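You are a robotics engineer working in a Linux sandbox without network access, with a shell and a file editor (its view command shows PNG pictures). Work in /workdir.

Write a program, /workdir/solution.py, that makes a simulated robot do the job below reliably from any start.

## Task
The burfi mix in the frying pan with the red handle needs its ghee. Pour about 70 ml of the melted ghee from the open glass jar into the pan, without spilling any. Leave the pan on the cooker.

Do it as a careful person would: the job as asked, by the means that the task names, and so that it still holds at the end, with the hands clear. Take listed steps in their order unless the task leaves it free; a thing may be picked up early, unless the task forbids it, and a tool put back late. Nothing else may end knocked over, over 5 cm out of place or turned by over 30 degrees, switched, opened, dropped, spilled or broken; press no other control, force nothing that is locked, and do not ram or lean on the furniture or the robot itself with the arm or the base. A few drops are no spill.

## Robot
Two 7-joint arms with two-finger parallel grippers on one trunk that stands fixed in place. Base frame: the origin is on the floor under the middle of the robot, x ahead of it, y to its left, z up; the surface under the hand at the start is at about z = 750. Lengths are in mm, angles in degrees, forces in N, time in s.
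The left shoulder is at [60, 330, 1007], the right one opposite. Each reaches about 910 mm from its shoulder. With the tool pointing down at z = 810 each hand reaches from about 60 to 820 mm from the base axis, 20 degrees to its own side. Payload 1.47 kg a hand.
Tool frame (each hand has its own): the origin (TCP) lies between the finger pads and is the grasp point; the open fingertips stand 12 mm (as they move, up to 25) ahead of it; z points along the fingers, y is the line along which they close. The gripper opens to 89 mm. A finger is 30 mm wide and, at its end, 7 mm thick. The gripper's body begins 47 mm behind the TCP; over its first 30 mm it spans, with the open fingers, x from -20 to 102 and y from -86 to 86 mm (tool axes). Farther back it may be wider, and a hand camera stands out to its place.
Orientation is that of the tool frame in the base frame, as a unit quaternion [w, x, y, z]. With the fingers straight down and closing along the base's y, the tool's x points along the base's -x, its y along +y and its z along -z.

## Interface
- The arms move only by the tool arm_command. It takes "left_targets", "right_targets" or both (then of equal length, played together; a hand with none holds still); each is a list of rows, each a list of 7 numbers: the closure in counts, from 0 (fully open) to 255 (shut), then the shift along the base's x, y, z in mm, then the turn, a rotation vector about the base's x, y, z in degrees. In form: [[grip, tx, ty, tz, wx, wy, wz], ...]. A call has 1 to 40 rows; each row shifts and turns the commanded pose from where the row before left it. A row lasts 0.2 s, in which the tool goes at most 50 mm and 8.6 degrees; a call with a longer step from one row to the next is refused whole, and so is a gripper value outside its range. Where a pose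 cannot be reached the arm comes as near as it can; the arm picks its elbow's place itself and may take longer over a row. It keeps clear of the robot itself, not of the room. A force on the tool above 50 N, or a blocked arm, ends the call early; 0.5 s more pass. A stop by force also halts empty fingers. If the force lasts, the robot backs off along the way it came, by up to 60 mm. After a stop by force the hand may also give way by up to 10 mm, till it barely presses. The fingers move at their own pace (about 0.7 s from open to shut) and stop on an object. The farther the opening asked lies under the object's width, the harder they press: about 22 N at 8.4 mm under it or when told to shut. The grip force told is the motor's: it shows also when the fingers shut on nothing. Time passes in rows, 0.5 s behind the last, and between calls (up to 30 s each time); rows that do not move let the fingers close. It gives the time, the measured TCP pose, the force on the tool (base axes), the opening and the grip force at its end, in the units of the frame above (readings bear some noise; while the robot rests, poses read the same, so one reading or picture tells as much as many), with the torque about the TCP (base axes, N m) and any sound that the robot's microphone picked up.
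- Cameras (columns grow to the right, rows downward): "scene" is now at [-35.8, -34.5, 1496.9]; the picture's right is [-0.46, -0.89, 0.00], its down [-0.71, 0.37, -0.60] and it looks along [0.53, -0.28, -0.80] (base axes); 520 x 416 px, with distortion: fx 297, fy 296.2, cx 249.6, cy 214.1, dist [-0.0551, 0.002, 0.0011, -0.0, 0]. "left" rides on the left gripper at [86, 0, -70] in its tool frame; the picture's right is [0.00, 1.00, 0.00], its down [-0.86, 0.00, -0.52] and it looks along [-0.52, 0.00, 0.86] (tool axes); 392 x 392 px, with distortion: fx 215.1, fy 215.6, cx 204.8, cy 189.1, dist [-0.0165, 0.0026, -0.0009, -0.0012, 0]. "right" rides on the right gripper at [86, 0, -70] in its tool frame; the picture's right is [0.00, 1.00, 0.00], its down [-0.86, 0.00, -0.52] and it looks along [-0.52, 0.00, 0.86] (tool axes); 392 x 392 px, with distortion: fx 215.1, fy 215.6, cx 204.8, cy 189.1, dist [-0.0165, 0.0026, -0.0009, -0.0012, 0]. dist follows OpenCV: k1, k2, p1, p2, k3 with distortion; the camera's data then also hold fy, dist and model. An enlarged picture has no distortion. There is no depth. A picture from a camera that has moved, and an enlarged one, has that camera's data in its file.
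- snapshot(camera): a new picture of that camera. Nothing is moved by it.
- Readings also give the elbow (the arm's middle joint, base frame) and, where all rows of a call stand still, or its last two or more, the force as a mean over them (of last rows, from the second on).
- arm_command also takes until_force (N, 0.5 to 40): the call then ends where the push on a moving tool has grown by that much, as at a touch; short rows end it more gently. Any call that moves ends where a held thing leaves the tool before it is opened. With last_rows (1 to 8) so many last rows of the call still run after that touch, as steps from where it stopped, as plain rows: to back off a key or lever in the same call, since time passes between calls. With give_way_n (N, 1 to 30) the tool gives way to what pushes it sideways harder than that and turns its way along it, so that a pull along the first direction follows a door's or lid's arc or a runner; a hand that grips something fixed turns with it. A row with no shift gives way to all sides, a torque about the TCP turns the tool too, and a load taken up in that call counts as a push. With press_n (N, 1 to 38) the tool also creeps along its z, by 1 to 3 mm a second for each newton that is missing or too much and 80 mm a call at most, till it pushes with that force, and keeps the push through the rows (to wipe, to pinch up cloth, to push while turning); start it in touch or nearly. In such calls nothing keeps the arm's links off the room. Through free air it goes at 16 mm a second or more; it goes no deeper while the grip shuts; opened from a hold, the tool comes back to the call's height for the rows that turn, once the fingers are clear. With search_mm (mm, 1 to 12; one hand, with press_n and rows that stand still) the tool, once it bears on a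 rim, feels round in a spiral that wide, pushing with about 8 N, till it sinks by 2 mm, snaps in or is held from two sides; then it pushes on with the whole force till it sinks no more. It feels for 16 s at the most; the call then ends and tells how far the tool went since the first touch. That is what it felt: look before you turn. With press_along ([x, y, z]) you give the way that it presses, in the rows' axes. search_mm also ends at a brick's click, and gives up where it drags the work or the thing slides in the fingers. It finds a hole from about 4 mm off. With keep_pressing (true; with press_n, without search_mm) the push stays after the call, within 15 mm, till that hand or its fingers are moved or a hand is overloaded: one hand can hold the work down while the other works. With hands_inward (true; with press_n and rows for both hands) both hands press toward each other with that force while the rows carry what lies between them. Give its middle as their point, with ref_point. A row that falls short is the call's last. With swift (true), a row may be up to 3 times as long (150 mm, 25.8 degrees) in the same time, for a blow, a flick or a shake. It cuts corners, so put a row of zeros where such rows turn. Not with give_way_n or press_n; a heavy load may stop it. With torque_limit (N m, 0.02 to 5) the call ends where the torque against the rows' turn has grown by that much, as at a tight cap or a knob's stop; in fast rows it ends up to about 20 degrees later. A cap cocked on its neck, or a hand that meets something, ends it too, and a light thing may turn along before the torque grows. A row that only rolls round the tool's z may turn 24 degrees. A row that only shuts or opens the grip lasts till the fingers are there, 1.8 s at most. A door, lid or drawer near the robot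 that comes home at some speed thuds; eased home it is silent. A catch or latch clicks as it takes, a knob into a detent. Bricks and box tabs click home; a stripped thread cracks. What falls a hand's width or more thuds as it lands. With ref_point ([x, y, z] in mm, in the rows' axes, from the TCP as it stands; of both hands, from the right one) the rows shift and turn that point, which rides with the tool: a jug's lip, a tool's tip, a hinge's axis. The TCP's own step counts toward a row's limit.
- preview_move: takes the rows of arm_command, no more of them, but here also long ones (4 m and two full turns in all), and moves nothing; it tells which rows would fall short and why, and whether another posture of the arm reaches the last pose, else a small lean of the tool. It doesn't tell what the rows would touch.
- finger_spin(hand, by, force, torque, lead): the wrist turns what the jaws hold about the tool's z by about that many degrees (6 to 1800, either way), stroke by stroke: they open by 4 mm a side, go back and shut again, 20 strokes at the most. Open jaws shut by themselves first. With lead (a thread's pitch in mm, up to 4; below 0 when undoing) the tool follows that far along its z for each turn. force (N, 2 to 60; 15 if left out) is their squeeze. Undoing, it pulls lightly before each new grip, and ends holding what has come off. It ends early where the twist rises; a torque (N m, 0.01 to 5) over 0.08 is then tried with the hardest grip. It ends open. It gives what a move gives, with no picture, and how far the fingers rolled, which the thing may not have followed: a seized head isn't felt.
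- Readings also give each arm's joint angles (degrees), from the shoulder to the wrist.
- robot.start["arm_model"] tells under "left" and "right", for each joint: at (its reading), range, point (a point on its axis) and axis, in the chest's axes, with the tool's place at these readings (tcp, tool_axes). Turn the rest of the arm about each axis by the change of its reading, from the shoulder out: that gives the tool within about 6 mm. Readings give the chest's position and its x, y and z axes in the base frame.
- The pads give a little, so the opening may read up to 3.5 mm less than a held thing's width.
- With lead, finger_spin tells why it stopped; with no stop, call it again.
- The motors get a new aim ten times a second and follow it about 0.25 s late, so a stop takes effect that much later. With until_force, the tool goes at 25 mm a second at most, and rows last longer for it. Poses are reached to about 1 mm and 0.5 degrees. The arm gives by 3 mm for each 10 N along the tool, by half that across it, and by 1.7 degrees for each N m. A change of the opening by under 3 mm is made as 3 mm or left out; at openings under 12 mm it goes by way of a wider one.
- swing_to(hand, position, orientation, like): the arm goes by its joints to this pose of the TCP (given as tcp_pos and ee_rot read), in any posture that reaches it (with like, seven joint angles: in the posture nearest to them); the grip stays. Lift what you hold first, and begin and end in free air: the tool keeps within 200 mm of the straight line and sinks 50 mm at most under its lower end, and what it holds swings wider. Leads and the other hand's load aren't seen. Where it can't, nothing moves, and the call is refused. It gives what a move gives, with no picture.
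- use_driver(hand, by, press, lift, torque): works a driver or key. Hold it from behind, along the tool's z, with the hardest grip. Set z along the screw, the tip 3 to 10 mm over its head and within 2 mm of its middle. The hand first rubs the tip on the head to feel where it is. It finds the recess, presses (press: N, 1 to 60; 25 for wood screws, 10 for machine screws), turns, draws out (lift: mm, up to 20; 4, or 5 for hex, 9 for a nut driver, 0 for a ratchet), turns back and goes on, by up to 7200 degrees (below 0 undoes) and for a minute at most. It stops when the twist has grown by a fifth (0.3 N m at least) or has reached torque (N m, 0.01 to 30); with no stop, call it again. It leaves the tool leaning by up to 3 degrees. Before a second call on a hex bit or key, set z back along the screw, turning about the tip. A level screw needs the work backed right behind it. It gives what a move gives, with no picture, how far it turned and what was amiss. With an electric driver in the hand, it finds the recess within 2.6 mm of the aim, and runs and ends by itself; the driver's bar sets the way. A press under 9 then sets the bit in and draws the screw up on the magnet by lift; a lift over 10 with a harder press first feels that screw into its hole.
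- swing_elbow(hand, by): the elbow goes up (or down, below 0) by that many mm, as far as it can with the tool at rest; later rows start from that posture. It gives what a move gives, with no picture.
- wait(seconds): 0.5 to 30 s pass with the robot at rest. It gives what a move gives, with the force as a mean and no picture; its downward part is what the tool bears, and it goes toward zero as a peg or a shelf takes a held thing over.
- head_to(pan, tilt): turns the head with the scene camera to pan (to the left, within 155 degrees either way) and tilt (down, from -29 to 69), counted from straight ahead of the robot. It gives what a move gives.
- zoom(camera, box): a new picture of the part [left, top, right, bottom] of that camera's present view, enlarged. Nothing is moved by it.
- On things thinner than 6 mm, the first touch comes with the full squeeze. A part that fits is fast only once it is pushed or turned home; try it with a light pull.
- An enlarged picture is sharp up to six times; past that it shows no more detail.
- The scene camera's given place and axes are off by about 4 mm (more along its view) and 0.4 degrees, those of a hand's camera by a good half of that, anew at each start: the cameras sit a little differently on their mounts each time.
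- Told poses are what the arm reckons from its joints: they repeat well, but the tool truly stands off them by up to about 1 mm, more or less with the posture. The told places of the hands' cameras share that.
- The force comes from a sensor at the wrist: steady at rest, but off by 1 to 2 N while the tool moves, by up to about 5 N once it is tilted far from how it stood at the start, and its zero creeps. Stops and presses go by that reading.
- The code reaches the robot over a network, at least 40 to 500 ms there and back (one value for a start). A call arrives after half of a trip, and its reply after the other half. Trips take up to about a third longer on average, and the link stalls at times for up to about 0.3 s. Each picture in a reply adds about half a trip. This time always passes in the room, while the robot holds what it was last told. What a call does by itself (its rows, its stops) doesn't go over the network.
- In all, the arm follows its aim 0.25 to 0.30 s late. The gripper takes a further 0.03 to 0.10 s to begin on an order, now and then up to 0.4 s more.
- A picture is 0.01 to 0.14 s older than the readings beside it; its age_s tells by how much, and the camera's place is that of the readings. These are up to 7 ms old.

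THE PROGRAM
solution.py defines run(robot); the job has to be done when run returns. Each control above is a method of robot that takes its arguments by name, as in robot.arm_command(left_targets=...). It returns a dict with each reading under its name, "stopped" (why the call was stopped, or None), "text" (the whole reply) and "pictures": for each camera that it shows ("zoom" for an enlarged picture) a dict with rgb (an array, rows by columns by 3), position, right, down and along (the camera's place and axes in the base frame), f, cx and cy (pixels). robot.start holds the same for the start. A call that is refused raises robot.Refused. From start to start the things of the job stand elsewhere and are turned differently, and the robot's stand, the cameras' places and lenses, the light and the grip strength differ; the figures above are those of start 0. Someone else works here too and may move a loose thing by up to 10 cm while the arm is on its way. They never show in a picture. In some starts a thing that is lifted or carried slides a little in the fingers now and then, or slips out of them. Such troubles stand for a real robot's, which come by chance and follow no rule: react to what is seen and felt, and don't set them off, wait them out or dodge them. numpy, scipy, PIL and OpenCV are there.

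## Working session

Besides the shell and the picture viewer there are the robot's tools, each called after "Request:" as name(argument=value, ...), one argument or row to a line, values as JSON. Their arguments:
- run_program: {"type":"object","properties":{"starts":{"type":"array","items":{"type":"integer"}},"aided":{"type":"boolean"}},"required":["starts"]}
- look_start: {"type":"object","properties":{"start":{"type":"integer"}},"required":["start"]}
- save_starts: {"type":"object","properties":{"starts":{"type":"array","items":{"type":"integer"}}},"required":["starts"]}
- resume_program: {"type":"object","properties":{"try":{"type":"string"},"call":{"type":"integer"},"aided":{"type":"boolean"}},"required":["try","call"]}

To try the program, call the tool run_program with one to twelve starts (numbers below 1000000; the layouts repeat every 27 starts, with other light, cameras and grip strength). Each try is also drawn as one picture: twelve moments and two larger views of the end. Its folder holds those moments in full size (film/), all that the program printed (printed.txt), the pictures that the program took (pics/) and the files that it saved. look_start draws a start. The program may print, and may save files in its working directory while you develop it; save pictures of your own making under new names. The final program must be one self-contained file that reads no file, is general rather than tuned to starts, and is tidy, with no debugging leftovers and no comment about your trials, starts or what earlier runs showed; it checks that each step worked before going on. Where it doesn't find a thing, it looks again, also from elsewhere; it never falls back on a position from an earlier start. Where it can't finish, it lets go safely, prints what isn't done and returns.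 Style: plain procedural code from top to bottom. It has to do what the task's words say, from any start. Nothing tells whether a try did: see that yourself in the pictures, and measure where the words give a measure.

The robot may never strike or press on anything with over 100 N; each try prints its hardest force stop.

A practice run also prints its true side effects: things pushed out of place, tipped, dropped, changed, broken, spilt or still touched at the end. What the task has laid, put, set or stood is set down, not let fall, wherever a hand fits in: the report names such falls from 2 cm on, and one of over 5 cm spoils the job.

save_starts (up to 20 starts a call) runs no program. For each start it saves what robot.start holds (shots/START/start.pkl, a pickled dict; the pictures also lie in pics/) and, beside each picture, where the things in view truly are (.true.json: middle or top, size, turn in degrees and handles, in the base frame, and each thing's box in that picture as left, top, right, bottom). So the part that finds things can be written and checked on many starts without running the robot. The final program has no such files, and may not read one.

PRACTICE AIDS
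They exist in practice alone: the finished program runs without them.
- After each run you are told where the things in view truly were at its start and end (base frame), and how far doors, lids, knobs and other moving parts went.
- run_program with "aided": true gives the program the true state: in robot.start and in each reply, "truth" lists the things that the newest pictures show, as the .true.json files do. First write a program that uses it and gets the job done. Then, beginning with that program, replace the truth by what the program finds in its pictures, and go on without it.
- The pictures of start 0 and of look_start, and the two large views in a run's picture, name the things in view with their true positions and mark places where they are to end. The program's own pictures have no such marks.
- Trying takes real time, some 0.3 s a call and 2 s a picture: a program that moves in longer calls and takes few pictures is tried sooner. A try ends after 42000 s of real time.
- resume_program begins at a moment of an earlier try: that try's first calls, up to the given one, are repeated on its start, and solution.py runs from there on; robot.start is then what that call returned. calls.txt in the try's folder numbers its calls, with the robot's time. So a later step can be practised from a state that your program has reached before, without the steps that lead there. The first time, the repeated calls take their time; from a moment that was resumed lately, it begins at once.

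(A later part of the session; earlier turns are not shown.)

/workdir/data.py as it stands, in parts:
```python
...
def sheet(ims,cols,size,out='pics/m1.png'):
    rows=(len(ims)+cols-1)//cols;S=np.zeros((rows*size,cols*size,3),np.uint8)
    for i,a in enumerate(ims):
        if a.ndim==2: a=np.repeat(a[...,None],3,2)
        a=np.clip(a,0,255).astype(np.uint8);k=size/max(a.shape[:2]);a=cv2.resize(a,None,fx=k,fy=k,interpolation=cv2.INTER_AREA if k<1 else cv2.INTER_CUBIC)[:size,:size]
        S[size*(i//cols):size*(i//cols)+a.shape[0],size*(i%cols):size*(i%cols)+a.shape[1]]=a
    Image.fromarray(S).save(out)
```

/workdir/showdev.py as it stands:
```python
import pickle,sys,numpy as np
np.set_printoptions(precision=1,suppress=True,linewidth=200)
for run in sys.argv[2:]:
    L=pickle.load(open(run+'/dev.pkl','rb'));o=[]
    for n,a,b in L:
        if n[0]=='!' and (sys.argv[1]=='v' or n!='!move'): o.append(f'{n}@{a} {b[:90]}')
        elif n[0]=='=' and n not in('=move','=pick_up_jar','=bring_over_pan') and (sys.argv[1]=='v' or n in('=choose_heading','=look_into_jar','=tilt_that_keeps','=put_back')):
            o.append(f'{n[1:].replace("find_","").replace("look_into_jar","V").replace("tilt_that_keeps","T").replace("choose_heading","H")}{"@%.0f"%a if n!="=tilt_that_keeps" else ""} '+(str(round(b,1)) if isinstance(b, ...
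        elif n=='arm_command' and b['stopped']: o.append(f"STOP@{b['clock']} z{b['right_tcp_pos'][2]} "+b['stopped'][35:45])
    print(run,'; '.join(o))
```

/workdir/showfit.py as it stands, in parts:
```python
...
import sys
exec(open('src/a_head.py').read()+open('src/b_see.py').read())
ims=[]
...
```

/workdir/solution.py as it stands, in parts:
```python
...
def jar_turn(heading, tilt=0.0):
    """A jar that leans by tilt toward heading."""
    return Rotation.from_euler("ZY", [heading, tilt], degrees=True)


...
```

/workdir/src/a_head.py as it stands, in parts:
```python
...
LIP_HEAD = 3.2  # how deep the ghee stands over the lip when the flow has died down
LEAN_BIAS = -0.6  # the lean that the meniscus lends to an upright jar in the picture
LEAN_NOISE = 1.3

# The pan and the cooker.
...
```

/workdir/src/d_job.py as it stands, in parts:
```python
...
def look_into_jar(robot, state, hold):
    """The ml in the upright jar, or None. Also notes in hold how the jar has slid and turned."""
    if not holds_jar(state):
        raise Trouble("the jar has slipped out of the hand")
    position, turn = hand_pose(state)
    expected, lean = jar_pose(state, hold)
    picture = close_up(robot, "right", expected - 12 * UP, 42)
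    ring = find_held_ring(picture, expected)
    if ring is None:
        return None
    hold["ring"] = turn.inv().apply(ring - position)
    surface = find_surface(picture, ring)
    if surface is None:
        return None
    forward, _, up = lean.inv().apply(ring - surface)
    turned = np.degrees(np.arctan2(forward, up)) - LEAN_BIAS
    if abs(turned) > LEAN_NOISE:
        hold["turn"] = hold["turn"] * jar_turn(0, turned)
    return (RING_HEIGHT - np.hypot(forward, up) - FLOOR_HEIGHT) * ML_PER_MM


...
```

```bash
cd /workdir; python3 exp.py >/dev/null; python3 showdev.py s runs/019_start* | cut -c1-330; cat > ends.py <<'E'
from data import *
import sys
ims=[]
for r in sys.argv[1:]:
    f=sorted(glob.glob(f'{r}/pics/*_right.png'))[-1]
    a=np.ascontiguousarray((255*(np.array(Image.open(f).convert('RGB'))[:280,112:392]/255)**0.8).astype(np.uint8));cv2.putText(a,r[5:],(2,274),0,.45,(255,0,0),1);ims.append(a)
sheet(ims,4,330)
E
python3 ends.py runs/019_start*; for r in runs/019_*; do echo -n "${r#runs/} "; python3 slide.py ${r#runs/} | tr ';' '\n' | grep -E "RING|LEAN" | sed -E 's/ RING fwd([-0-9.]+) side[-0-9.]+ up/R\1,/; s/ LEAN /L/; s/\/.*//' | tr '\n' ' '; echo; done
```

```text
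runs/019_start11 H@10 5; V@35 122.6; V@37 123.0; V@40 122.8; T 68.9; T 83.3; V@56 49.4; STOP@65.9 z805.7  force on ; put_back@72 None
runs/019_start14 H@10 -5; V@37 102.0; V@39 103.3; V@42 102.9; T 72.8; T 88.3; V@58 32.9; STOP@68.0 z805.8  force on ; put_back@74 None
runs/019_start16 H@10 -10; H@18 0; V@38 99.0; V@39 99.9; V@41 100.4; T 73.3; T 89.1; V@56 30.6; STOP@63.9 z805.4  force on ; put_back@69 None
runs/019_start22 H@10 -20; V@35 110.7; V@37 112.4; V@40 110.9; T 71.1; T 86.1; V@56 37.8; STOP@64.8 z806.0  force on ; put_back@71 None
runs/019_start23 H@10 -5; V@34 88.1; V@36 89.7; V@38 90.1; T 75.4; T 93.4; V@55 18.6; STOP@63.7 z806.7  force on ; put_back@69 None
runs/019_start25 H@9 -10; V@29 110.9; V@30 112.2; V@32 111.0; T 71.1; T 86.1; V@46 45.3; STOP@54.2 z806.1  force on ; put_back@59 None
runs/019_start3 H@10 -40; V@30 119.1; V@32 118.8; V@33 118.7; T 69.6; T 84.2; V@48 48.2; STOP@55.5 z806.2  force on ; put_back@61 None
runs/019_start9 H@10 -20; V@33 97.3; V@35 97.3; V@37 98.0; T 73.8; T 89.7; V@54 25.0; STOP@62.1 z806.8  force on ; put_back@68 None
019_start11 R4.7,27.5 R5.9,27.5 L-0.8 R6.0,27.3 L-0.9 R5.8,27.9 L-0.9 R6.3,27.4 L-0.8 R4.9,27.6 
019_start14 R4.8,29.8 R6.1,29.1 L-0.7 R6.2,29.3 L-0.3 R6.1,29.4 L-0.5 R5.5,29.2 L-0.5 R4.8,29.6 
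019_start16 R4.4,28.2 R4.5,28.3 L-1.4 R4.5,28.2 L-0.7 R4.5,28.0 L-0.8 R4.5,27.8 L-0.5 R4.5,28.3 
019_start22 R6.7,24.4 R7.7,24.1 L-1.3 R7.3,24.3 L-0.7 R7.7,24.4 L-1.3 R8.1,24.1 L-0.9 R6.7,24.5 
019_start23 R6.6,24.9 R5.8,25.3 L-1.0 R5.7,25.2 L-0.8 R5.7,24.5 L-0.3 R5.4,24.2 L0.4 R6.2,24.2 
019_start25 R5.5,26.3 R5.4,25.9 L-0.8 R5.1,25.7 L-1.0 R5.3,26.2 L-1.1 R5.5,25.7 L0.0 R5.8,26.1 
019_start3 R5.0,25.3 R5.2,24.8 L-0.7 R5.1,24.9 L-1.0 R5.5,24.9 L-1.1 R5.3,24.7 L-0.6 R5.0,25.3 
019_start9 R8.9,21.8 R8.7,21.5 L-1.2 R8.6,21.8 L-1.1 R8.6,22.0 L-1.2 R9.3,21.5 L-0.5 R9.1,21.9 
```

View /workdir/pics/m1.png

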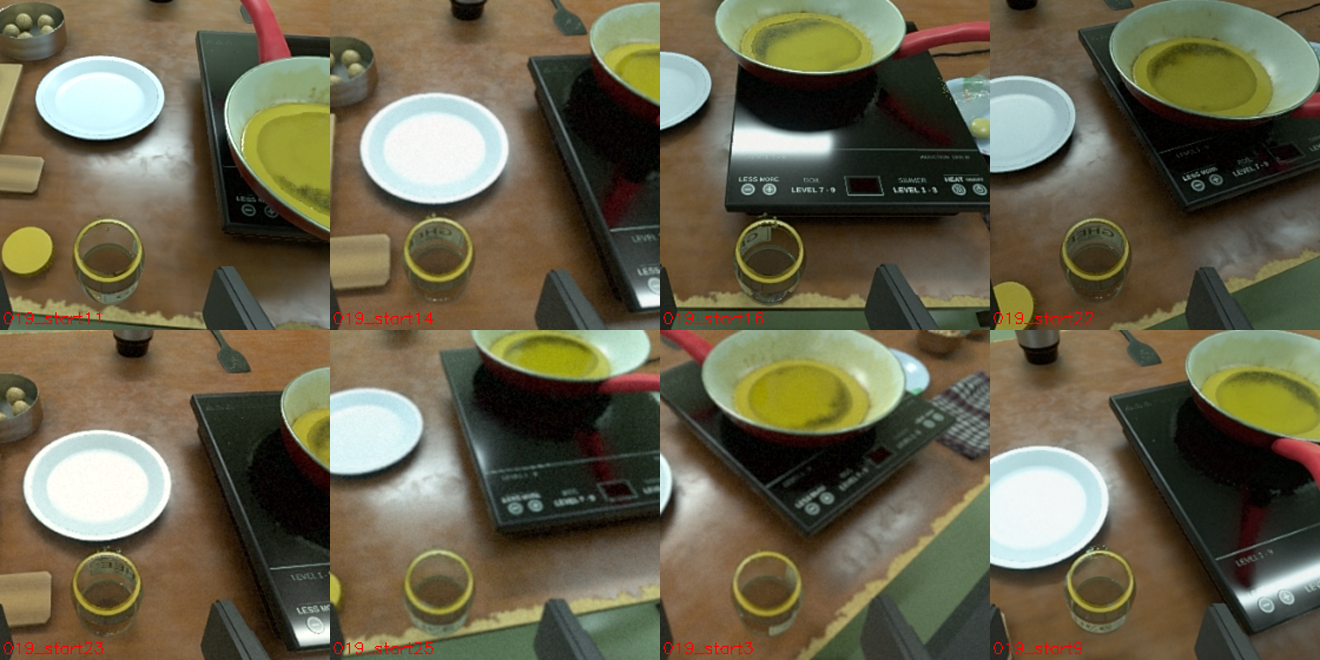

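```bash
cd /workdir && python3 showdev.py v runs/019_start16 | cut -c1-700; python3 - <<'E'
import pickle
L=pickle.load(open('runs/019_start16/dev.pkl','rb'))
for n,a,b in L:
    if n=='arm_command' and 10<b['clock']<27: print(b['clock'],b['right_tcp_pos'],b['right_joint angles'],b['right_elbow'],b['stopped'],b['text'].split('head pan')[1][20:300])
E
```

```text
runs/019_start16 pan@4 [ 586.  -103.5  857. ]; jar@4 [244.4 -51.5 833. ]; H@10 -10; jar@12 [239.3 -50.9 833. ]; !move@15.2 the right hand did not get to [176. -40. 842.]; H@18 0; jar@20 [238.9 -50.2 833. ]; jar@24 [239.1 -51.  833. ]; jar@28 [238.7 -51.2 833. ]; held_ring@29 [238.4 -50.5 833.6]; pan@36 [ 570.5 -105.   857. ]; held_ring@38 [558.2 -82.7 952.8]; surface@38 [558.8 -83.7 905.2]; V@38 99.0; held_ring@39 [549.4 -86.9 952.2]; surface@39 [549.9 -87.2 905. ]; V@39 99.9; held_ring@41 [570.5 -77.1 952.6]; surface@41 [571.  -77.6 905.5]; V@41 100.4; measure_ghee@41 (np.float64(99.76219411133734),); pan@41 [ 572.5 -106.   857. ]; T 73.3; T 89.1; tip_and_return@56 None; held_ring@56 [559.1
12.0 [180.7, -41.0, 931.5] [104.8, -12.4, -1.1, 148.8, -52.5, 82.2, 140.8] [64.0, -341.0, 1304.0] None 
15.2 [177.3, -39.8, 874.0] [103.3, -2.8, -0.6, 149.7, -54.4, 75.5, 148.4] [52.1, -293.0, 1302.0] None 
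18.4 [177.3, -39.7, 928.3] [147.4, -15.3, -41.6, 147.5, -57.1, 89.8, 145.6] [112.0, -321.8, 1300.1] None 
19.5 [179.8, -52.0, 932.1] [145.3, -27.0, -36.7, 156.3, -65.3, 91.8, 143.5] [156.0, -359.0, 1287.1] None 
23.9 [174.6, -50.5, 841.8] [147.1, -4.0, -42.8, 157.3, -64.9, 70.6, 154.1] [64.1, -290.1, 1301.9] None 
```

```bash
cd /workdir && python3 - <<'E'
s=open('src/d_job.py').read()
s=s.replace('''    turned = np.degrees(np.arctan2(forward, up)) - LEAN_BIAS
    if abs(turned) > LEAN_NOISE:
        hold["turn"] = hold["turn"] * jar_turn(0, turned)
''','''    turned = np.degrees(np.arctan2(forward, up))
    hold["turn"] = hold["turn"] * jar_turn(0, turned - np.clip(turned, *UPRIGHT_LEANS))
''')
open('src/d_job.py','w').write(s)
s=open('src/a_head.py').read()
s=s.replace("LEAN_BIAS = -0.6  # the lean that the meniscus lends to an upright jar in the picture\nLEAN_NOISE = 1.3\n","UPRIGHT_LEANS = (-1.3, 0.4)  # the meniscus makes an upright jar seem to lean by up to this much\n")
open('src/a_head.py','w').write(s)
E
python3 exp.py; python3 -c "import solution"; grep -n "LEAN" solution.py; cat src/[a-d]_*.py > final_v1.py
```

```text
33:UPRIGHT_LEANS = (-1.3, 0.4)  # the meniscus makes an upright jar seem to lean by up to this much
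554:    hold["turn"] = hold["turn"] * jar_turn(0, turned - np.clip(turned, *UPRIGHT_LEANS))
```

Request:
run_program(
  starts=[1003,1004,1005,1007,1009,1011,1012,1014],
)

```text
start 1003: the program ran to its end; ended at 58 s after 44 calls; force stops 0; side effects: none; picture: runs/020_start1003/film.png
truly, at the start (base frame, mm): ghee jar middle [333.0, 65.0, 799.0], turned -23.0 degrees; frying pan middle [573.0, -199.0, 854.0], turned -29.0 degrees; ghee jar lid middle [320.0, 160.0, 757.0], turned 90.0 degrees; heat key middle [365.0, -302.0, 811.0], slid to -0.0 (shut 0.0, open 0.0); minus key middle [365.0, -75.0, 811.0], slid to -0.0 (shut 0.0, open 0.0); power key middle [365.0, -325.0, 811.0], slid to -0.0 (shut 0.0, open 0.0); plus key middle [365.0, -98.0, 811.0], slid to -0.0 (shut 0.0, open 0.0); wooden paddle middle [432.0, 263.0, 755.0], turned 90.0 degrees; mixer jar lid middle [328.0, 275.0, 769.0], turned 90.0 degrees; speed knob middle [334.0, 377.0, 800.0], turned to 0.0 degrees (shut 0.0, open 120.0); burfi portion middle [517.0, 299.0, 771.0]; white plate middle [599.0, 105.0, 760.0], turned 90.0 degrees; induction cooker middle [532.0, -200.0, 781.0], turned 90.0 degrees
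truly, at the end (base frame, mm): ghee jar middle [338.0, 62.0, 799.0], turned -24.0 degrees; frying pan middle [573.0, -199.0, 854.0], turned -29.0 degrees; ghee jar lid middle [320.0, 160.0, 757.0], turned 90.0 degrees; minus key middle [365.0, -75.0, 811.0], slid to -0.0 (shut 0.0, open 0.0); plus key middle [365.0, -98.0, 811.0], slid to -0.0 (shut 0.0, open 0.0); mixer jar lid middle [328.0, 275.0, 769.0], turned 90.0 degrees; wooden paddle middle [432.0, 263.0, 755.0], turned 90.0 degrees; speed knob middle [334.0, 377.0, 800.0], turned to 0.0 degrees (shut 0.0, open 120.0); mixer grinder middle [384.0, 463.0, 816.0], turned -30.0 degrees; white plate middle [599.0, 105.0, 760.0], turned 90.0 degrees; burfi portion middle [517.0, 299.0, 771.0]; induction cooker middle [532.0, -200.0, 781.0], turned 90.0 degrees; wooden board middle [575.0, 325.0, 756.0], turned 93.0 degrees; burfi portion middle [573.0, 358.0, 772.0]; burfi portion middle [628.0, 309.0, 771.0]
truly, parts that move: heat key slides from 0 (shut) to 0 (open) mm: -0 at the start, -0 to -0 on the way, -0 at the end; minus key slides from 0 (shut) to 0 (open) mm: -0 at the start, -0 to -0 on the way, -0 at the end; power key slides from 0 (shut) to 0 (open) mm: -0 at the start, -0 to -0 on the way, -0 at the end; plus key slides from 0 (shut) to 0 (open) mm: -0 at the start, -0 to -0 on the way, -0 at the end; speed knob turns from 0 (shut) to 120 (open) degrees: 0 at the start, 0 to 0 on the way, 0 at the end
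Poured about 71 ml of ghee into the pan.

start 1004: the program ran to its end; ended at 79 s after 50 calls; force stops 0; side effects: none; picture: runs/020_start1004/film.png
truly, at the start (base frame, mm): ghee jar middle [340.0, 105.0, 799.0], turned 163.0 degrees; frying pan middle [482.0, -189.0, 854.0], turned -162.0 degrees; minus key middle [364.0, -25.0, 811.0], slid to -0.0 (shut 0.0, open 0.0); plus key middle [364.0, -48.0, 811.0], slid to -0.0 (shut 0.0, open 0.0); ghee jar lid middle [320.0, 210.0, 757.0], turned 90.0 degrees; heat key middle [364.0, -252.0, 811.0], slid to -0.0 (shut 0.0, open 0.0); power key middle [364.0, -275.0, 811.0], slid to -0.0 (shut 0.0, open 0.0); wooden paddle middle [432.0, 312.0, 755.0], turned 90.0 degrees; mixer jar lid middle [328.0, 325.0, 769.0], turned 90.0 degrees; speed knob middle [334.0, 427.0, 800.0], turned to 0.0 degrees (shut 0.0, open 120.0); white plate middle [599.0, 155.0, 760.0], turned 90.0 degrees; burfi portion middle [518.0, 349.0, 771.0]
truly, at the end (base frame, mm): ghee jar middle [340.0, 102.0, 799.0], turned 160.0 degrees; frying pan middle [482.0, -189.0, 854.0], turned -162.0 degrees; minus key middle [365.0, -25.0, 811.0], slid to -0.0 (shut 0.0, open 0.0); ghee jar lid middle [320.0, 210.0, 757.0], turned 90.0 degrees; plus key middle [365.0, -48.0, 811.0], slid to -0.0 (shut 0.0, open 0.0); mixer jar lid middle [328.0, 325.0, 769.0], turned 90.0 degrees; wooden paddle middle [432.0, 312.0, 755.0], turned 90.0 degrees; mixer grinder middle [384.0, 513.0, 816.0], turned -30.0 degrees; speed knob middle [334.0, 427.0, 800.0], turned to 0.0 degrees (shut 0.0, open 120.0); white plate middle [599.0, 155.0, 760.0], turned 90.0 degrees; burfi portion middle [518.0, 349.0, 771.0]; induction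 cooker middle [532.0, -150.0, 781.0], turned 90.0 degrees; wooden board middle [575.0, 375.0, 756.0], turned 93.0 degrees
truly, parts that move: minus key slides from 0 (shut) to 0 (open) mm: -0 at the start, -0 to -0 on the way, -0 at the end; plus key slides from 0 (shut) to 0 (open) mm: -0 at the start, -0 to -0 on the way, -0 at the end; heat key slides from 0 (shut) to 0 (open) mm: -0 at the start, -0 to -0 on the way, -0 at the end; power key slides from 0 (shut) to 0 (open) mm: -0 at the start, -0 to -0 on the way, -0 at the end; speed knob turns from 0 (shut) to 120 (open) degrees: 0 at the start, 0 to 0 on the way, 0 at the end
Poured about 72 ml of ghee into the pan.

start 1005: the program ran to its end; ended at 77 s after 44 calls; force stops 0; side effects: spilled 3 ml, and the words allow no drop; picture: runs/020_start1005/film.png
truly, at the start (base frame, mm): ghee jar middle [368.0, 133.0, 799.0], turned 14.0 degrees; frying pan middle [573.0, -140.0, 854.0], turned 12.0 degrees; minus key middle [414.0, 25.0, 811.0], slid to -0.0 (shut 0.0, open 0.0); plus key middle [414.0, 2.0, 811.0], slid to -0.0 (shut 0.0, open 0.0); heat key middle [415.0, -202.0, 811.0], slid to -0.0 (shut 0.0, open 0.0); power key middle [415.0, -225.0, 811.0], slid to -0.0 (shut 0.0, open 0.0); ghee jar lid middle [370.0, 260.0, 757.0], turned 90.0 degrees
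truly, at the end (base frame, mm): ghee jar middle [374.0, 133.0, 799.0], turned 25.0 degrees; frying pan middle [573.0, -140.0, 854.0], turned 12.0 degrees; minus key middle [414.0, 25.0, 811.0], slid to -0.0 (shut 0.0, open 0.0); plus key middle [414.0, 2.0, 811.0], slid to -0.0 (shut 0.0, open 0.0); ghee jar lid middle [370.0, 260.0, 757.0], turned 90.0 degrees; mixer jar lid middle [378.0, 375.0, 769.0], turned 90.0 degrees; wooden paddle middle [482.0, 363.0, 755.0], turned 90.0 degrees; speed knob middle [384.0, 477.0, 800.0], turned to 0.0 degrees (shut 0.0, open 120.0); mixer grinder middle [433.0, 563.0, 816.0], turned -30.0 degrees; white plate middle [649.0, 205.0, 760.0], turned 90.0 degrees; induction cooker middle [582.0, -100.0, 781.0], turned 90.0 degrees; burfi portion middle [567.0, 399.0, 771.0]; wooden board middle [625.0, 425.0, 756.0], turned 93.0 degrees
truly, parts that move: minus key slides from 0 (shut) to 0 (open) mm: -0 at the start, -0 to -0 on the way, -0 at the end; plus key slides from 0 (shut) to 0 (open) mm: -0 at the start, -0 to -0 on the way, -0 at the end; heat key slides from 0 (shut) to 0 (open) mm: -0 at the start, -0 to -0 on the way, -0 at the end; power key slides from 0 (shut) to 0 (open) mm: -0 at the start, -0 to -0 on the way, -0 at the end; speed knob turns from 0 (shut) to 120 (open) degrees: 0 at the start, 0 to 0 on the way, 0 at the end
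Poured about 68 ml of ghee into the pan.

start 1007: the program ran to its end; ended at 72 s after 44 calls; force stops 0; side effects: none; picture: runs/020_start1007/film.png
truly, at the start (base frame, mm): ghee jar middle [361.0, 71.0, 799.0], turned 6.0 degrees; frying pan middle [535.0, -139.0, 854.0], turned -3.0 degrees; minus key middle [365.0, -25.0, 811.0], slid to -0.0 (shut 0.0, open 0.0); plus key middle [365.0, -48.0, 811.0], slid to -0.0 (shut 0.0, open 0.0); heat key middle [365.0, -252.0, 811.0], slid to -0.0 (shut 0.0, open 0.0); power key middle [365.0, -275.0, 811.0], slid to -0.0 (shut 0.0, open 0.0); ghee jar lid middle [320.0, 210.0, 757.0], turned 90.0 degrees; induction cooker middle [532.0, -150.0, 781.0], turned 90.0 degrees; wooden paddle middle [432.0, 313.0, 755.0], turned 90.0 degrees; mixer jar lid middle [328.0, 325.0, 769.0], turned 90.0 degrees; white plate middle [599.0, 155.0, 760.0], turned 90.0 degrees; burfi portion middle [517.0, 349.0, 771.0]; ghee lump middle [512.0, -372.0, 763.0]
truly, at the end (base frame, mm): ghee jar middle [360.0, 71.0, 799.0], turned 6.0 degrees; frying pan middle [535.0, -139.0, 854.0], turned -3.0 degrees; ghee jar lid middle [320.0, 210.0, 757.0], turned 90.0 degrees; minus key middle [365.0, -25.0, 811.0], slid to -0.0 (shut 0.0, open 0.0); plus key middle [365.0, -48.0, 811.0], slid to -0.0 (shut 0.0, open 0.0); mixer jar lid middle [328.0, 325.0, 769.0], turned 90.0 degrees; wooden paddle middle [432.0, 313.0, 755.0], turned 90.0 degrees; white plate middle [599.0, 155.0, 760.0], turned 90.0 degrees; speed knob middle [334.0, 427.0, 800.0], turned to 0.0 degrees (shut 0.0, open 120.0); burfi portion middle [517.0, 349.0, 771.0]; mixer grinder middle [384.0, 513.0, 816.0], turned -30.0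 degrees; induction cooker middle [532.0, -150.0, 781.0], turned 90.0 degrees; wooden board middle [575.0, 375.0, 756.0], turned 93.0 degrees; heat key middle [365.0, -252.0, 811.0], slid to -0.0 (shut 0.0, open 0.0); burfi portion middle [573.0, 408.0, 772.0]; burfi portion middle [628.0, 359.0, 771.0]
truly, parts that move: minus key slides from 0 (shut) to 0 (open) mm: -0 at the start, -0 to -0 on the way, -0 at the end; plus key slides from 0 (shut) to 0 (open) mm: -0 at the start, -0 to -0 on the way, -0 at the end; heat key slides from 0 (shut) to 0 (open) mm: -0 at the start, -0 to -0 on the way, -0 at the end; power key slides from 0 (shut) to 0 (open) mm: -0 at the start, -0 to -0 on the way, -0 at the end; speed knob turns from 0 (shut) to 120 (open) degrees: 0 at the start, 0 to 0 on the way, 0 at the end
Poured about 73 ml of ghee into the pan.

start 1009: the program ran to its end; ended at 84 s after 51 calls; force stops 0; side effects: none; picture: runs/020_start1009/film.png
truly, at the start (base frame, mm): ghee jar middle [308.0, 76.0, 799.0], turned -68.0 degrees; frying pan middle [580.0, -122.0, 854.0], turned -100.0 degrees; plus key middle [365.0, -48.0, 811.0], slid to -0.0 (shut 0.0, open 0.0); heat key middle [365.0, -252.0, 811.0], slid to -0.0 (shut 0.0, open 0.0); minus key middle [365.0, -25.0, 811.0], slid to -0.0 (shut 0.0, open 0.0); power key middle [365.0, -275.0, 811.0], slid to -0.0 (shut 0.0, open 0.0); ghee jar lid middle [320.0, 210.0, 757.0], turned 90.0 degrees; induction cooker middle [532.0, -150.0, 781.0], turned 90.0 degrees; wooden paddle middle [432.0, 313.0, 755.0], turned 90.0 degrees; mixer jar lid middle [328.0, 325.0, 769.0], turned 90.0 degrees; speed knob middle [334.0, 427.0, 800.0], turned to 0.0 degrees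 (shut 0.0, open 120.0); burfi portion middle [517.0, 349.0, 771.0]; white plate middle [599.0, 155.0, 760.0], turned 90.0 degrees; ghee lump middle [512.0, -372.0, 763.0]
truly, at the end (base frame, mm): ghee jar middle [310.0, 80.0, 799.0], turned -65.0 degrees; frying pan middle [580.0, -122.0, 854.0], turned -100.0 degrees; minus key middle [365.0, -25.0, 811.0], slid to -0.0 (shut 0.0, open 0.0); ghee jar lid middle [320.0, 210.0, 757.0], turned 90.0 degrees; plus key middle [365.0, -48.0, 811.0], slid to -0.0 (shut 0.0, open 0.0); mixer jar lid middle [328.0, 325.0, 769.0], turned 90.0 degrees; wooden paddle middle [432.0, 313.0, 755.0], turned 90.0 degrees; mixer grinder middle [384.0, 513.0, 816.0], turned -30.0 degrees; speed knob middle [334.0, 427.0, 800.0], turned to 0.0 degrees (shut 0.0, open 120.0); heat key middle [365.0, -252.0, 811.0], slid to -0.0 (shut 0.0, open 0.0); white plate middle [599.0, 155.0, 760.0], turned 90.0 degrees; burfi portion middle [517.0, 349.0, 771.0]; induction cooker middle [532.0, -150.0, 781.0], turned 90.0 degrees; power key middle [365.0, -275.0, 811.0], slid to -0.0 (shut 0.0, open 0.0)
truly, parts that move: plus key slides from 0 (shut) to 0 (open) mm: -0 at the start, -0 to -0 on the way, -0 at the end; heat key slides from 0 (shut) to 0 (open) mm: -0 at the start, -0 to -0 on the way, -0 at the end; minus key slides from 0 (shut) to 0 (open) mm: -0 at the start, -0 to -0 on the way, -0 at the end; power key slides from 0 (shut) to 0 (open) mm: -0 at the start, -0 to -0 on the way, -0 at the end; speed knob turns from 0 (shut) to 120 (open) degrees: 0 at the start, 0 to 0 on the way, 0 at the end
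Poured about 75 ml of ghee into the pan.

start 1011: the program ran to its end; ended at 70 s after 44 calls; force stops 0; side effects: spilled 7 ml or g; spilled 7 ml, and the words allow no drop; something was spilt; picture: runs/020_start1011/film.png
truly, at the start (base frame, mm): ghee jar middle [436.0, 84.0, 799.0], turned -95.0 degrees; frying pan middle [588.0, -164.0, 854.0], turned 43.0 degrees; minus key middle [414.0, -25.0, 811.0], slid to -0.0 (shut 0.0, open 0.0); ghee jar lid middle [370.0, 210.0, 757.0], turned 90.0 degrees; plus key middle [414.0, -48.0, 811.0], slid to -0.0 (shut 0.0, open 0.0); mixer jar lid middle [378.0, 325.0, 769.0], turned 90.0 degrees; wooden paddle middle [482.0, 312.0, 755.0], turned 90.0 degrees; heat key middle [414.0, -252.0, 811.0], slid to -0.0 (shut 0.0, open 0.0); power key middle [414.0, -275.0, 811.0], slid to -0.0 (shut 0.0, open 0.0); speed knob middle [384.0, 427.0, 800.0], turned to 0.0 degrees (shut 0.0, open 120.0); burfi portion middle [568.0, 349.0, 771.0]; white plate middle [649.0, 155.0, 760.0], turned 90.0 degrees
truly, at the end (base frame, mm): ghee jar middle [438.0, 84.0, 799.0], turned -98.0 degrees; frying pan middle [588.0, -164.0, 854.0], turned 43.0 degrees; ghee jar lid middle [370.0, 210.0, 757.0], turned 90.0 degrees; minus key middle [415.0, -25.0, 811.0], slid to -0.0 (shut 0.0, open 0.0); plus key middle [415.0, -48.0, 811.0], slid to -0.0 (shut 0.0, open 0.0); wooden paddle middle [482.0, 312.0, 755.0], turned 90.0 degrees; mixer jar lid middle [378.0, 325.0, 769.0], turned 90.0 degrees; white plate middle [649.0, 155.0, 760.0], turned 90.0 degrees; burfi portion middle [568.0, 349.0, 771.0]; speed knob middle [384.0, 427.0, 800.0], turned to 0.0 degrees (shut 0.0, open 120.0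); mixer grinder middle [434.0, 513.0, 816.0], turned -30.0 degrees; wooden board middle [625.0, 375.0, 756.0], turned 93.0 degrees; induction cooker middle [582.0, -150.0, 781.0], turned 90.0 degrees; burfi portion middle [623.0, 407.0, 772.0]; burfi portion middle [678.0, 358.0, 771.0]; heat key middle [415.0, -252.0, 811.0], slid to -0.0 (shut 0.0, open 0.0)
truly, parts that move: minus key slides from 0 (shut) to 0 (open) mm: -0 at the start, -0 to -0 on the way, -0 at the end; plus key slides from 0 (shut) to 0 (open) mm: -0 at the start, -0 to -0 on the way, -0 at the end; heat key slides from 0 (shut) to 0 (open) mm: -0 at the start, -0 to -0 on the way, -0 at the end; power key slides from 0 (shut) to 0 (open) mm: -0 at the start, -0 to -0 on the way, -0 at the end; speed knob turns from 0 (shut) to 120 (open) degrees: 0 at the start, 0 to 0 on the way, 0 at the end
Poured about 73 ml of ghee into the pan.

start 1012: the program ran to its end; ended at 57 s after 44 calls; force stops 0; side effects: none; picture: runs/020_start1012/film.png
truly, at the start (base frame, mm): ghee jar middle [389.0, 37.0, 799.0], turned -83.0 degrees; frying pan middle [556.0, -213.0, 854.0], turned -136.0 degrees; ghee jar lid middle [370.0, 160.0, 757.0], turned 90.0 degrees; minus key middle [415.0, -75.0, 811.0], slid to -0.0 (shut 0.0, open 0.0); plus key middle [415.0, -98.0, 811.0], slid to -0.0 (shut 0.0, open 0.0); mixer jar lid middle [378.0, 275.0, 769.0], turned 90.0 degrees; heat key middle [415.0, -302.0, 811.0], slid to -0.0 (shut 0.0, open 0.0); wooden paddle middle [482.0, 263.0, 755.0], turned 90.0 degrees; power key middle [415.0, -325.0, 811.0], slid to -0.0 (shut 0.0, open 0.0); speed knob middle [384.0, 377.0, 800.0], turned to 0.0 degrees (shut 0.0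, open 120.0); burfi portion middle [567.0, 299.0, 771.0]
truly, at the end (base frame, mm): ghee jar middle [393.0, 31.0, 799.0], turned -85.0 degrees; frying pan middle [556.0, -213.0, 854.0], turned -136.0 degrees; ghee jar lid middle [370.0, 160.0, 757.0], turned 90.0 degrees; minus key middle [415.0, -75.0, 811.0], slid to -0.0 (shut 0.0, open 0.0); plus key middle [415.0, -98.0, 811.0], slid to -0.0 (shut 0.0, open 0.0); mixer jar lid middle [378.0, 275.0, 769.0], turned 90.0 degrees; wooden paddle middle [482.0, 263.0, 755.0], turned 90.0 degrees; speed knob middle [384.0, 377.0, 800.0], turned to 0.0 degrees (shut 0.0, open 120.0); white plate middle [649.0, 105.0, 760.0], turned 90.0 degrees; burfi portion middle [567.0, 299.0, 771.0]; mixer grinder middle [434.0, 463.0, 816.0], turned -30.0 degrees; induction cooker middle [582.0, -200.0, 781.0], turned 90.0 degrees; heat key middle [415.0, -302.0, 811.0], slid to -0.0 (shut 0.0, open 0.0); wooden board middle [625.0, 325.0, 756.0], turned 93.0 degrees; power key middle [415.0, -325.0, 811.0], slid to -0.0 (shut 0.0, open 0.0); burfi portion middle [623.0, 358.0, 772.0]
truly, parts that move: minus key slides from 0 (shut) to 0 (open) mm: -0 at the start, -0 to -0 on the way, -0 at the end; plus key slides from 0 (shut) to 0 (open) mm: -0 at the start, -0 to -0 on the way, -0 at the end; heat key slides from 0 (shut) to 0 (open) mm: -0 at the start, -0 to -0 on the way, -0 at the end; power key slides from 0 (shut) to 0 (open) mm: -0 at the start, -0 to -0 on the way, -0 at the end; speed knob turns from 0 (shut) to 120 (open) degrees: 0 at the start, 0 to 0 on the way, 0 at the end
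Poured about 71 ml of ghee into the pan.

start 1014: the program ran to its end; ended at 64 s after 44 calls; force stops 0; side effects: none; picture: runs/020_start1014/film.png
truly, at the start (base frame, mm): ghee jar middle [377.0, 65.0, 799.0], turned 179.0 degrees; frying pan middle [539.0, -164.0, 854.0], turned -44.0 degrees; plus key middle [365.0, -48.0, 811.0], slid to -0.0 (shut 0.0, open 0.0); heat key middle [365.0, -252.0, 811.0], slid to -0.0 (shut 0.0, open 0.0); minus key middle [365.0, -25.0, 811.0], slid to -0.0 (shut 0.0, open 0.0); power key middle [365.0, -275.0, 811.0], slid to -0.0 (shut 0.0, open 0.0); induction cooker middle [532.0, -150.0, 781.0], turned 90.0 degrees; ghee jar lid middle [320.0, 210.0, 757.0], turned 90.0 degrees; wooden paddle middle [432.0, 313.0, 755.0], turned 90.0 degrees; mixer jar lid middle [328.0, 325.0, 769.0], turned 90.0 degrees; white plate middle [599.0, 155.0, 760.0], turned 90.0 degrees; ghee lump middle [512.0, -372.0, 763.0]; speed knob middle [334.0, 427.0, 800.0], turned to 0.0 degrees (shut 0.0, open 120.0); burfi portion middle [517.0, 349.0, 771.0]
truly, at the end (base frame, mm): ghee jar middle [380.0, 66.0, 799.0], turned -176.0 degrees; frying pan middle [539.0, -164.0, 854.0], turned -44.0 degrees; minus key middle [365.0, -25.0, 811.0], slid to -0.0 (shut 0.0, open 0.0); ghee jar lid middle [320.0, 210.0, 757.0], turned 90.0 degrees; plus key middle [365.0, -48.0, 811.0], slid to -0.0 (shut 0.0, open 0.0); wooden paddle middle [432.0, 313.0, 755.0], turned 90.0 degrees; mixer jar lid middle [328.0, 325.0, 769.0], turned 90.0 degrees; white plate middle [599.0, 155.0, 760.0], turned 90.0 degrees; burfi portion middle [517.0, 349.0, 771.0]; speed knob middle [334.0, 427.0, 800.0], turned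 to 0.0 degrees (shut 0.0, open 120.0); mixer grinder middle [384.0, 513.0, 816.0], turned -30.0 degrees; induction cooker middle [532.0, -150.0, 781.0], turned 90.0 degrees; wooden board middle [575.0, 375.0, 756.0], turned 93.0 degrees; heat key middle [365.0, -252.0, 811.0], slid to -0.0 (shut 0.0, open 0.0); burfi portion middle [573.0, 408.0, 772.0]; burfi portion middle [628.0, 359.0, 771.0]
truly, parts that move: plus key slides from 0 (shut) to 0 (open) mm: -0 at the start, -0 to -0 on the way, -0 at the end; heat key slides from 0 (shut) to 0 (open) mm: -0 at the start, -0 to -0 on the way, -0 at the end; minus key slides from 0 (shut) to 0 (open) mm: -0 at the start, -0 to -0 on the way, -0 at the end; power key slides from 0 (shut) to 0 (open) mm: -0 at the start, -0 to -0 on the way, -0 at the end; speed knob turns from 0 (shut) to 120 (open) degrees: 0 at the start, 0 to 0 on the way, 0 at the end
Poured about 72 ml of ghee into the pan.
```

```bash
cd /workdir; python3 showdev.py s runs/020_start* | cut -c1-300; for r in runs/020_*; do echo -n "${r#runs/} "; python3 slide.py ${r#runs/} | tr ';' '\n' | grep -E "RING|LEAN" | sed -E 's/ RING fwd([-0-9.]+) side[-0-9.]+ up/R\1,/; s/ LEAN /L/; s/\/.*//' | tr '\n' ' '; echo; done; python3 - <<'E'
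from data import *
ims=[]
for r in ('020_start1005','020_start1011'):
    R=sorted(glob.glob(f'runs/{r}/pics/*_right.png'))
    for f in (R[-4],R[-3],R[-1]):
        a=np.array(Image.open(f).convert('RGB')).astype(float);ims.append(255*(a/255)**0.8 if f!=R[-1] else 255*(a[:280,112:]/255)**0.8)
sheet(ims,3,480)
E
```

```text
runs/020_start1003 H@8 -10; V@28 108.8; V@30 108.1; V@31 107.7; T 71.7; T 86.9; V@46 37.4; STOP@53.6 z814.8 force on t; put_back@58 None
runs/020_start1004 H@9 -5; V@31 97.3; V@33 98.0; V@34 97.1; T 73.8; T 89.7; V@50 35.7; T 87.5; T 90.7; V@65 25.6; STOP@73.1 z808.0  force on ; put_back@79 None
runs/020_start1005 H@11 -20; V@38 89.8; V@40 89.2; V@43 93.4; T 75.1; T 92.7; V@61 22.9; STOP@69.6 z822.9 force on t; put_back@76 None
runs/020_start1007 H@11 -60; V@36 109.0; V@38 109.1; V@40 109.9; T 71.5; T 86.6; V@57 35.9; STOP@65.3 z806.0  force on ; put_back@72 None
runs/020_start1009 H@20 -20; V@46 120.9; V@48 121.8; V@51 120.5; T 69.2; T 83.7; V@67 46.5; STOP@76.7 z806.8  force on ; put_back@83 None
runs/020_start1011 H@10 -60; V@34 119.6; V@36 119.5; V@39 119.1; T 69.5; T 84.1; V@55 46.5; STOP@63.5 z806.9  force on ; put_back@70 None
runs/020_start1012 H@8 -40; V@28 124.8; V@29 124.3; V@30 124.8; T 68.5; T 82.9; V@45 53.2; STOP@52.0 z810.4  force on ; put_back@57 None
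runs/020_start1014 H@9 -60; V@31 106.6; V@33 105.8; V@35 106.5; T 72.1; T 87.3; V@50 34.0; STOP@58.3 z807.6  force on ; put_back@64 None
020_start1003 R5.9,24.7 R4.7,24.5 L-1.0 R4.9,24.5 L-1.1 R4.7,24.9 L-1.5 R4.8,24.3 L-0.7 R1.8,18.1 
020_start1004 R5.6,24.4 R6.5,24.2 L-1.3 R6.6,24.2 L-0.9 R6.5,24.4 L-1.3 R6.2,23.4 L-4.1 R6.6,22.7 L-1.1 R6.1,23.3 
020_start1005 R7.7,22.6 R3.6,17.7 L-4.7 R3.4,16.3 L-1.8 R3.2,16.4 L-1.1 R3.3,15.5 L-0.3 R2.1,8.1 
020_start1007 R7.6,24.0 R7.5,23.9 L-0.3 R7.5,23.8 L-0.3 R7.6,23.9 L-0.1 R8.3,23.0 L-0.8 R7.5,23.9 
020_start1009 R8.0,22.3 R7.2,21.9 L-1.4 R7.5,22.0 L-0.8 R7.3,22.2 L-1.4 R7.7,21.4 L-0.8 R7.7,22.2 
020_start1011 R8.2,22.7 R7.5,21.5 L-1.0 R7.8,21.6 L-1.2 R7.6,21.8 L-1.3 R7.5,20.8 L-0.9 R8.0,21.6 
020_start1012 R5.2,26.6 R5.7,26.5 L-1.2 R5.8,26.5 L-1.6 R6.1,26.3 L-1.1 R6.1,26.1 L-0.6 R9.3,23.9 
020_start1014 R4.8,27.3 R3.9,25.3 L-0.3 R3.7,24.9 L-0.9 R3.2,25.2 L-0.3 R3.6,24.6 L-0.3 R3.5,25.3 
```

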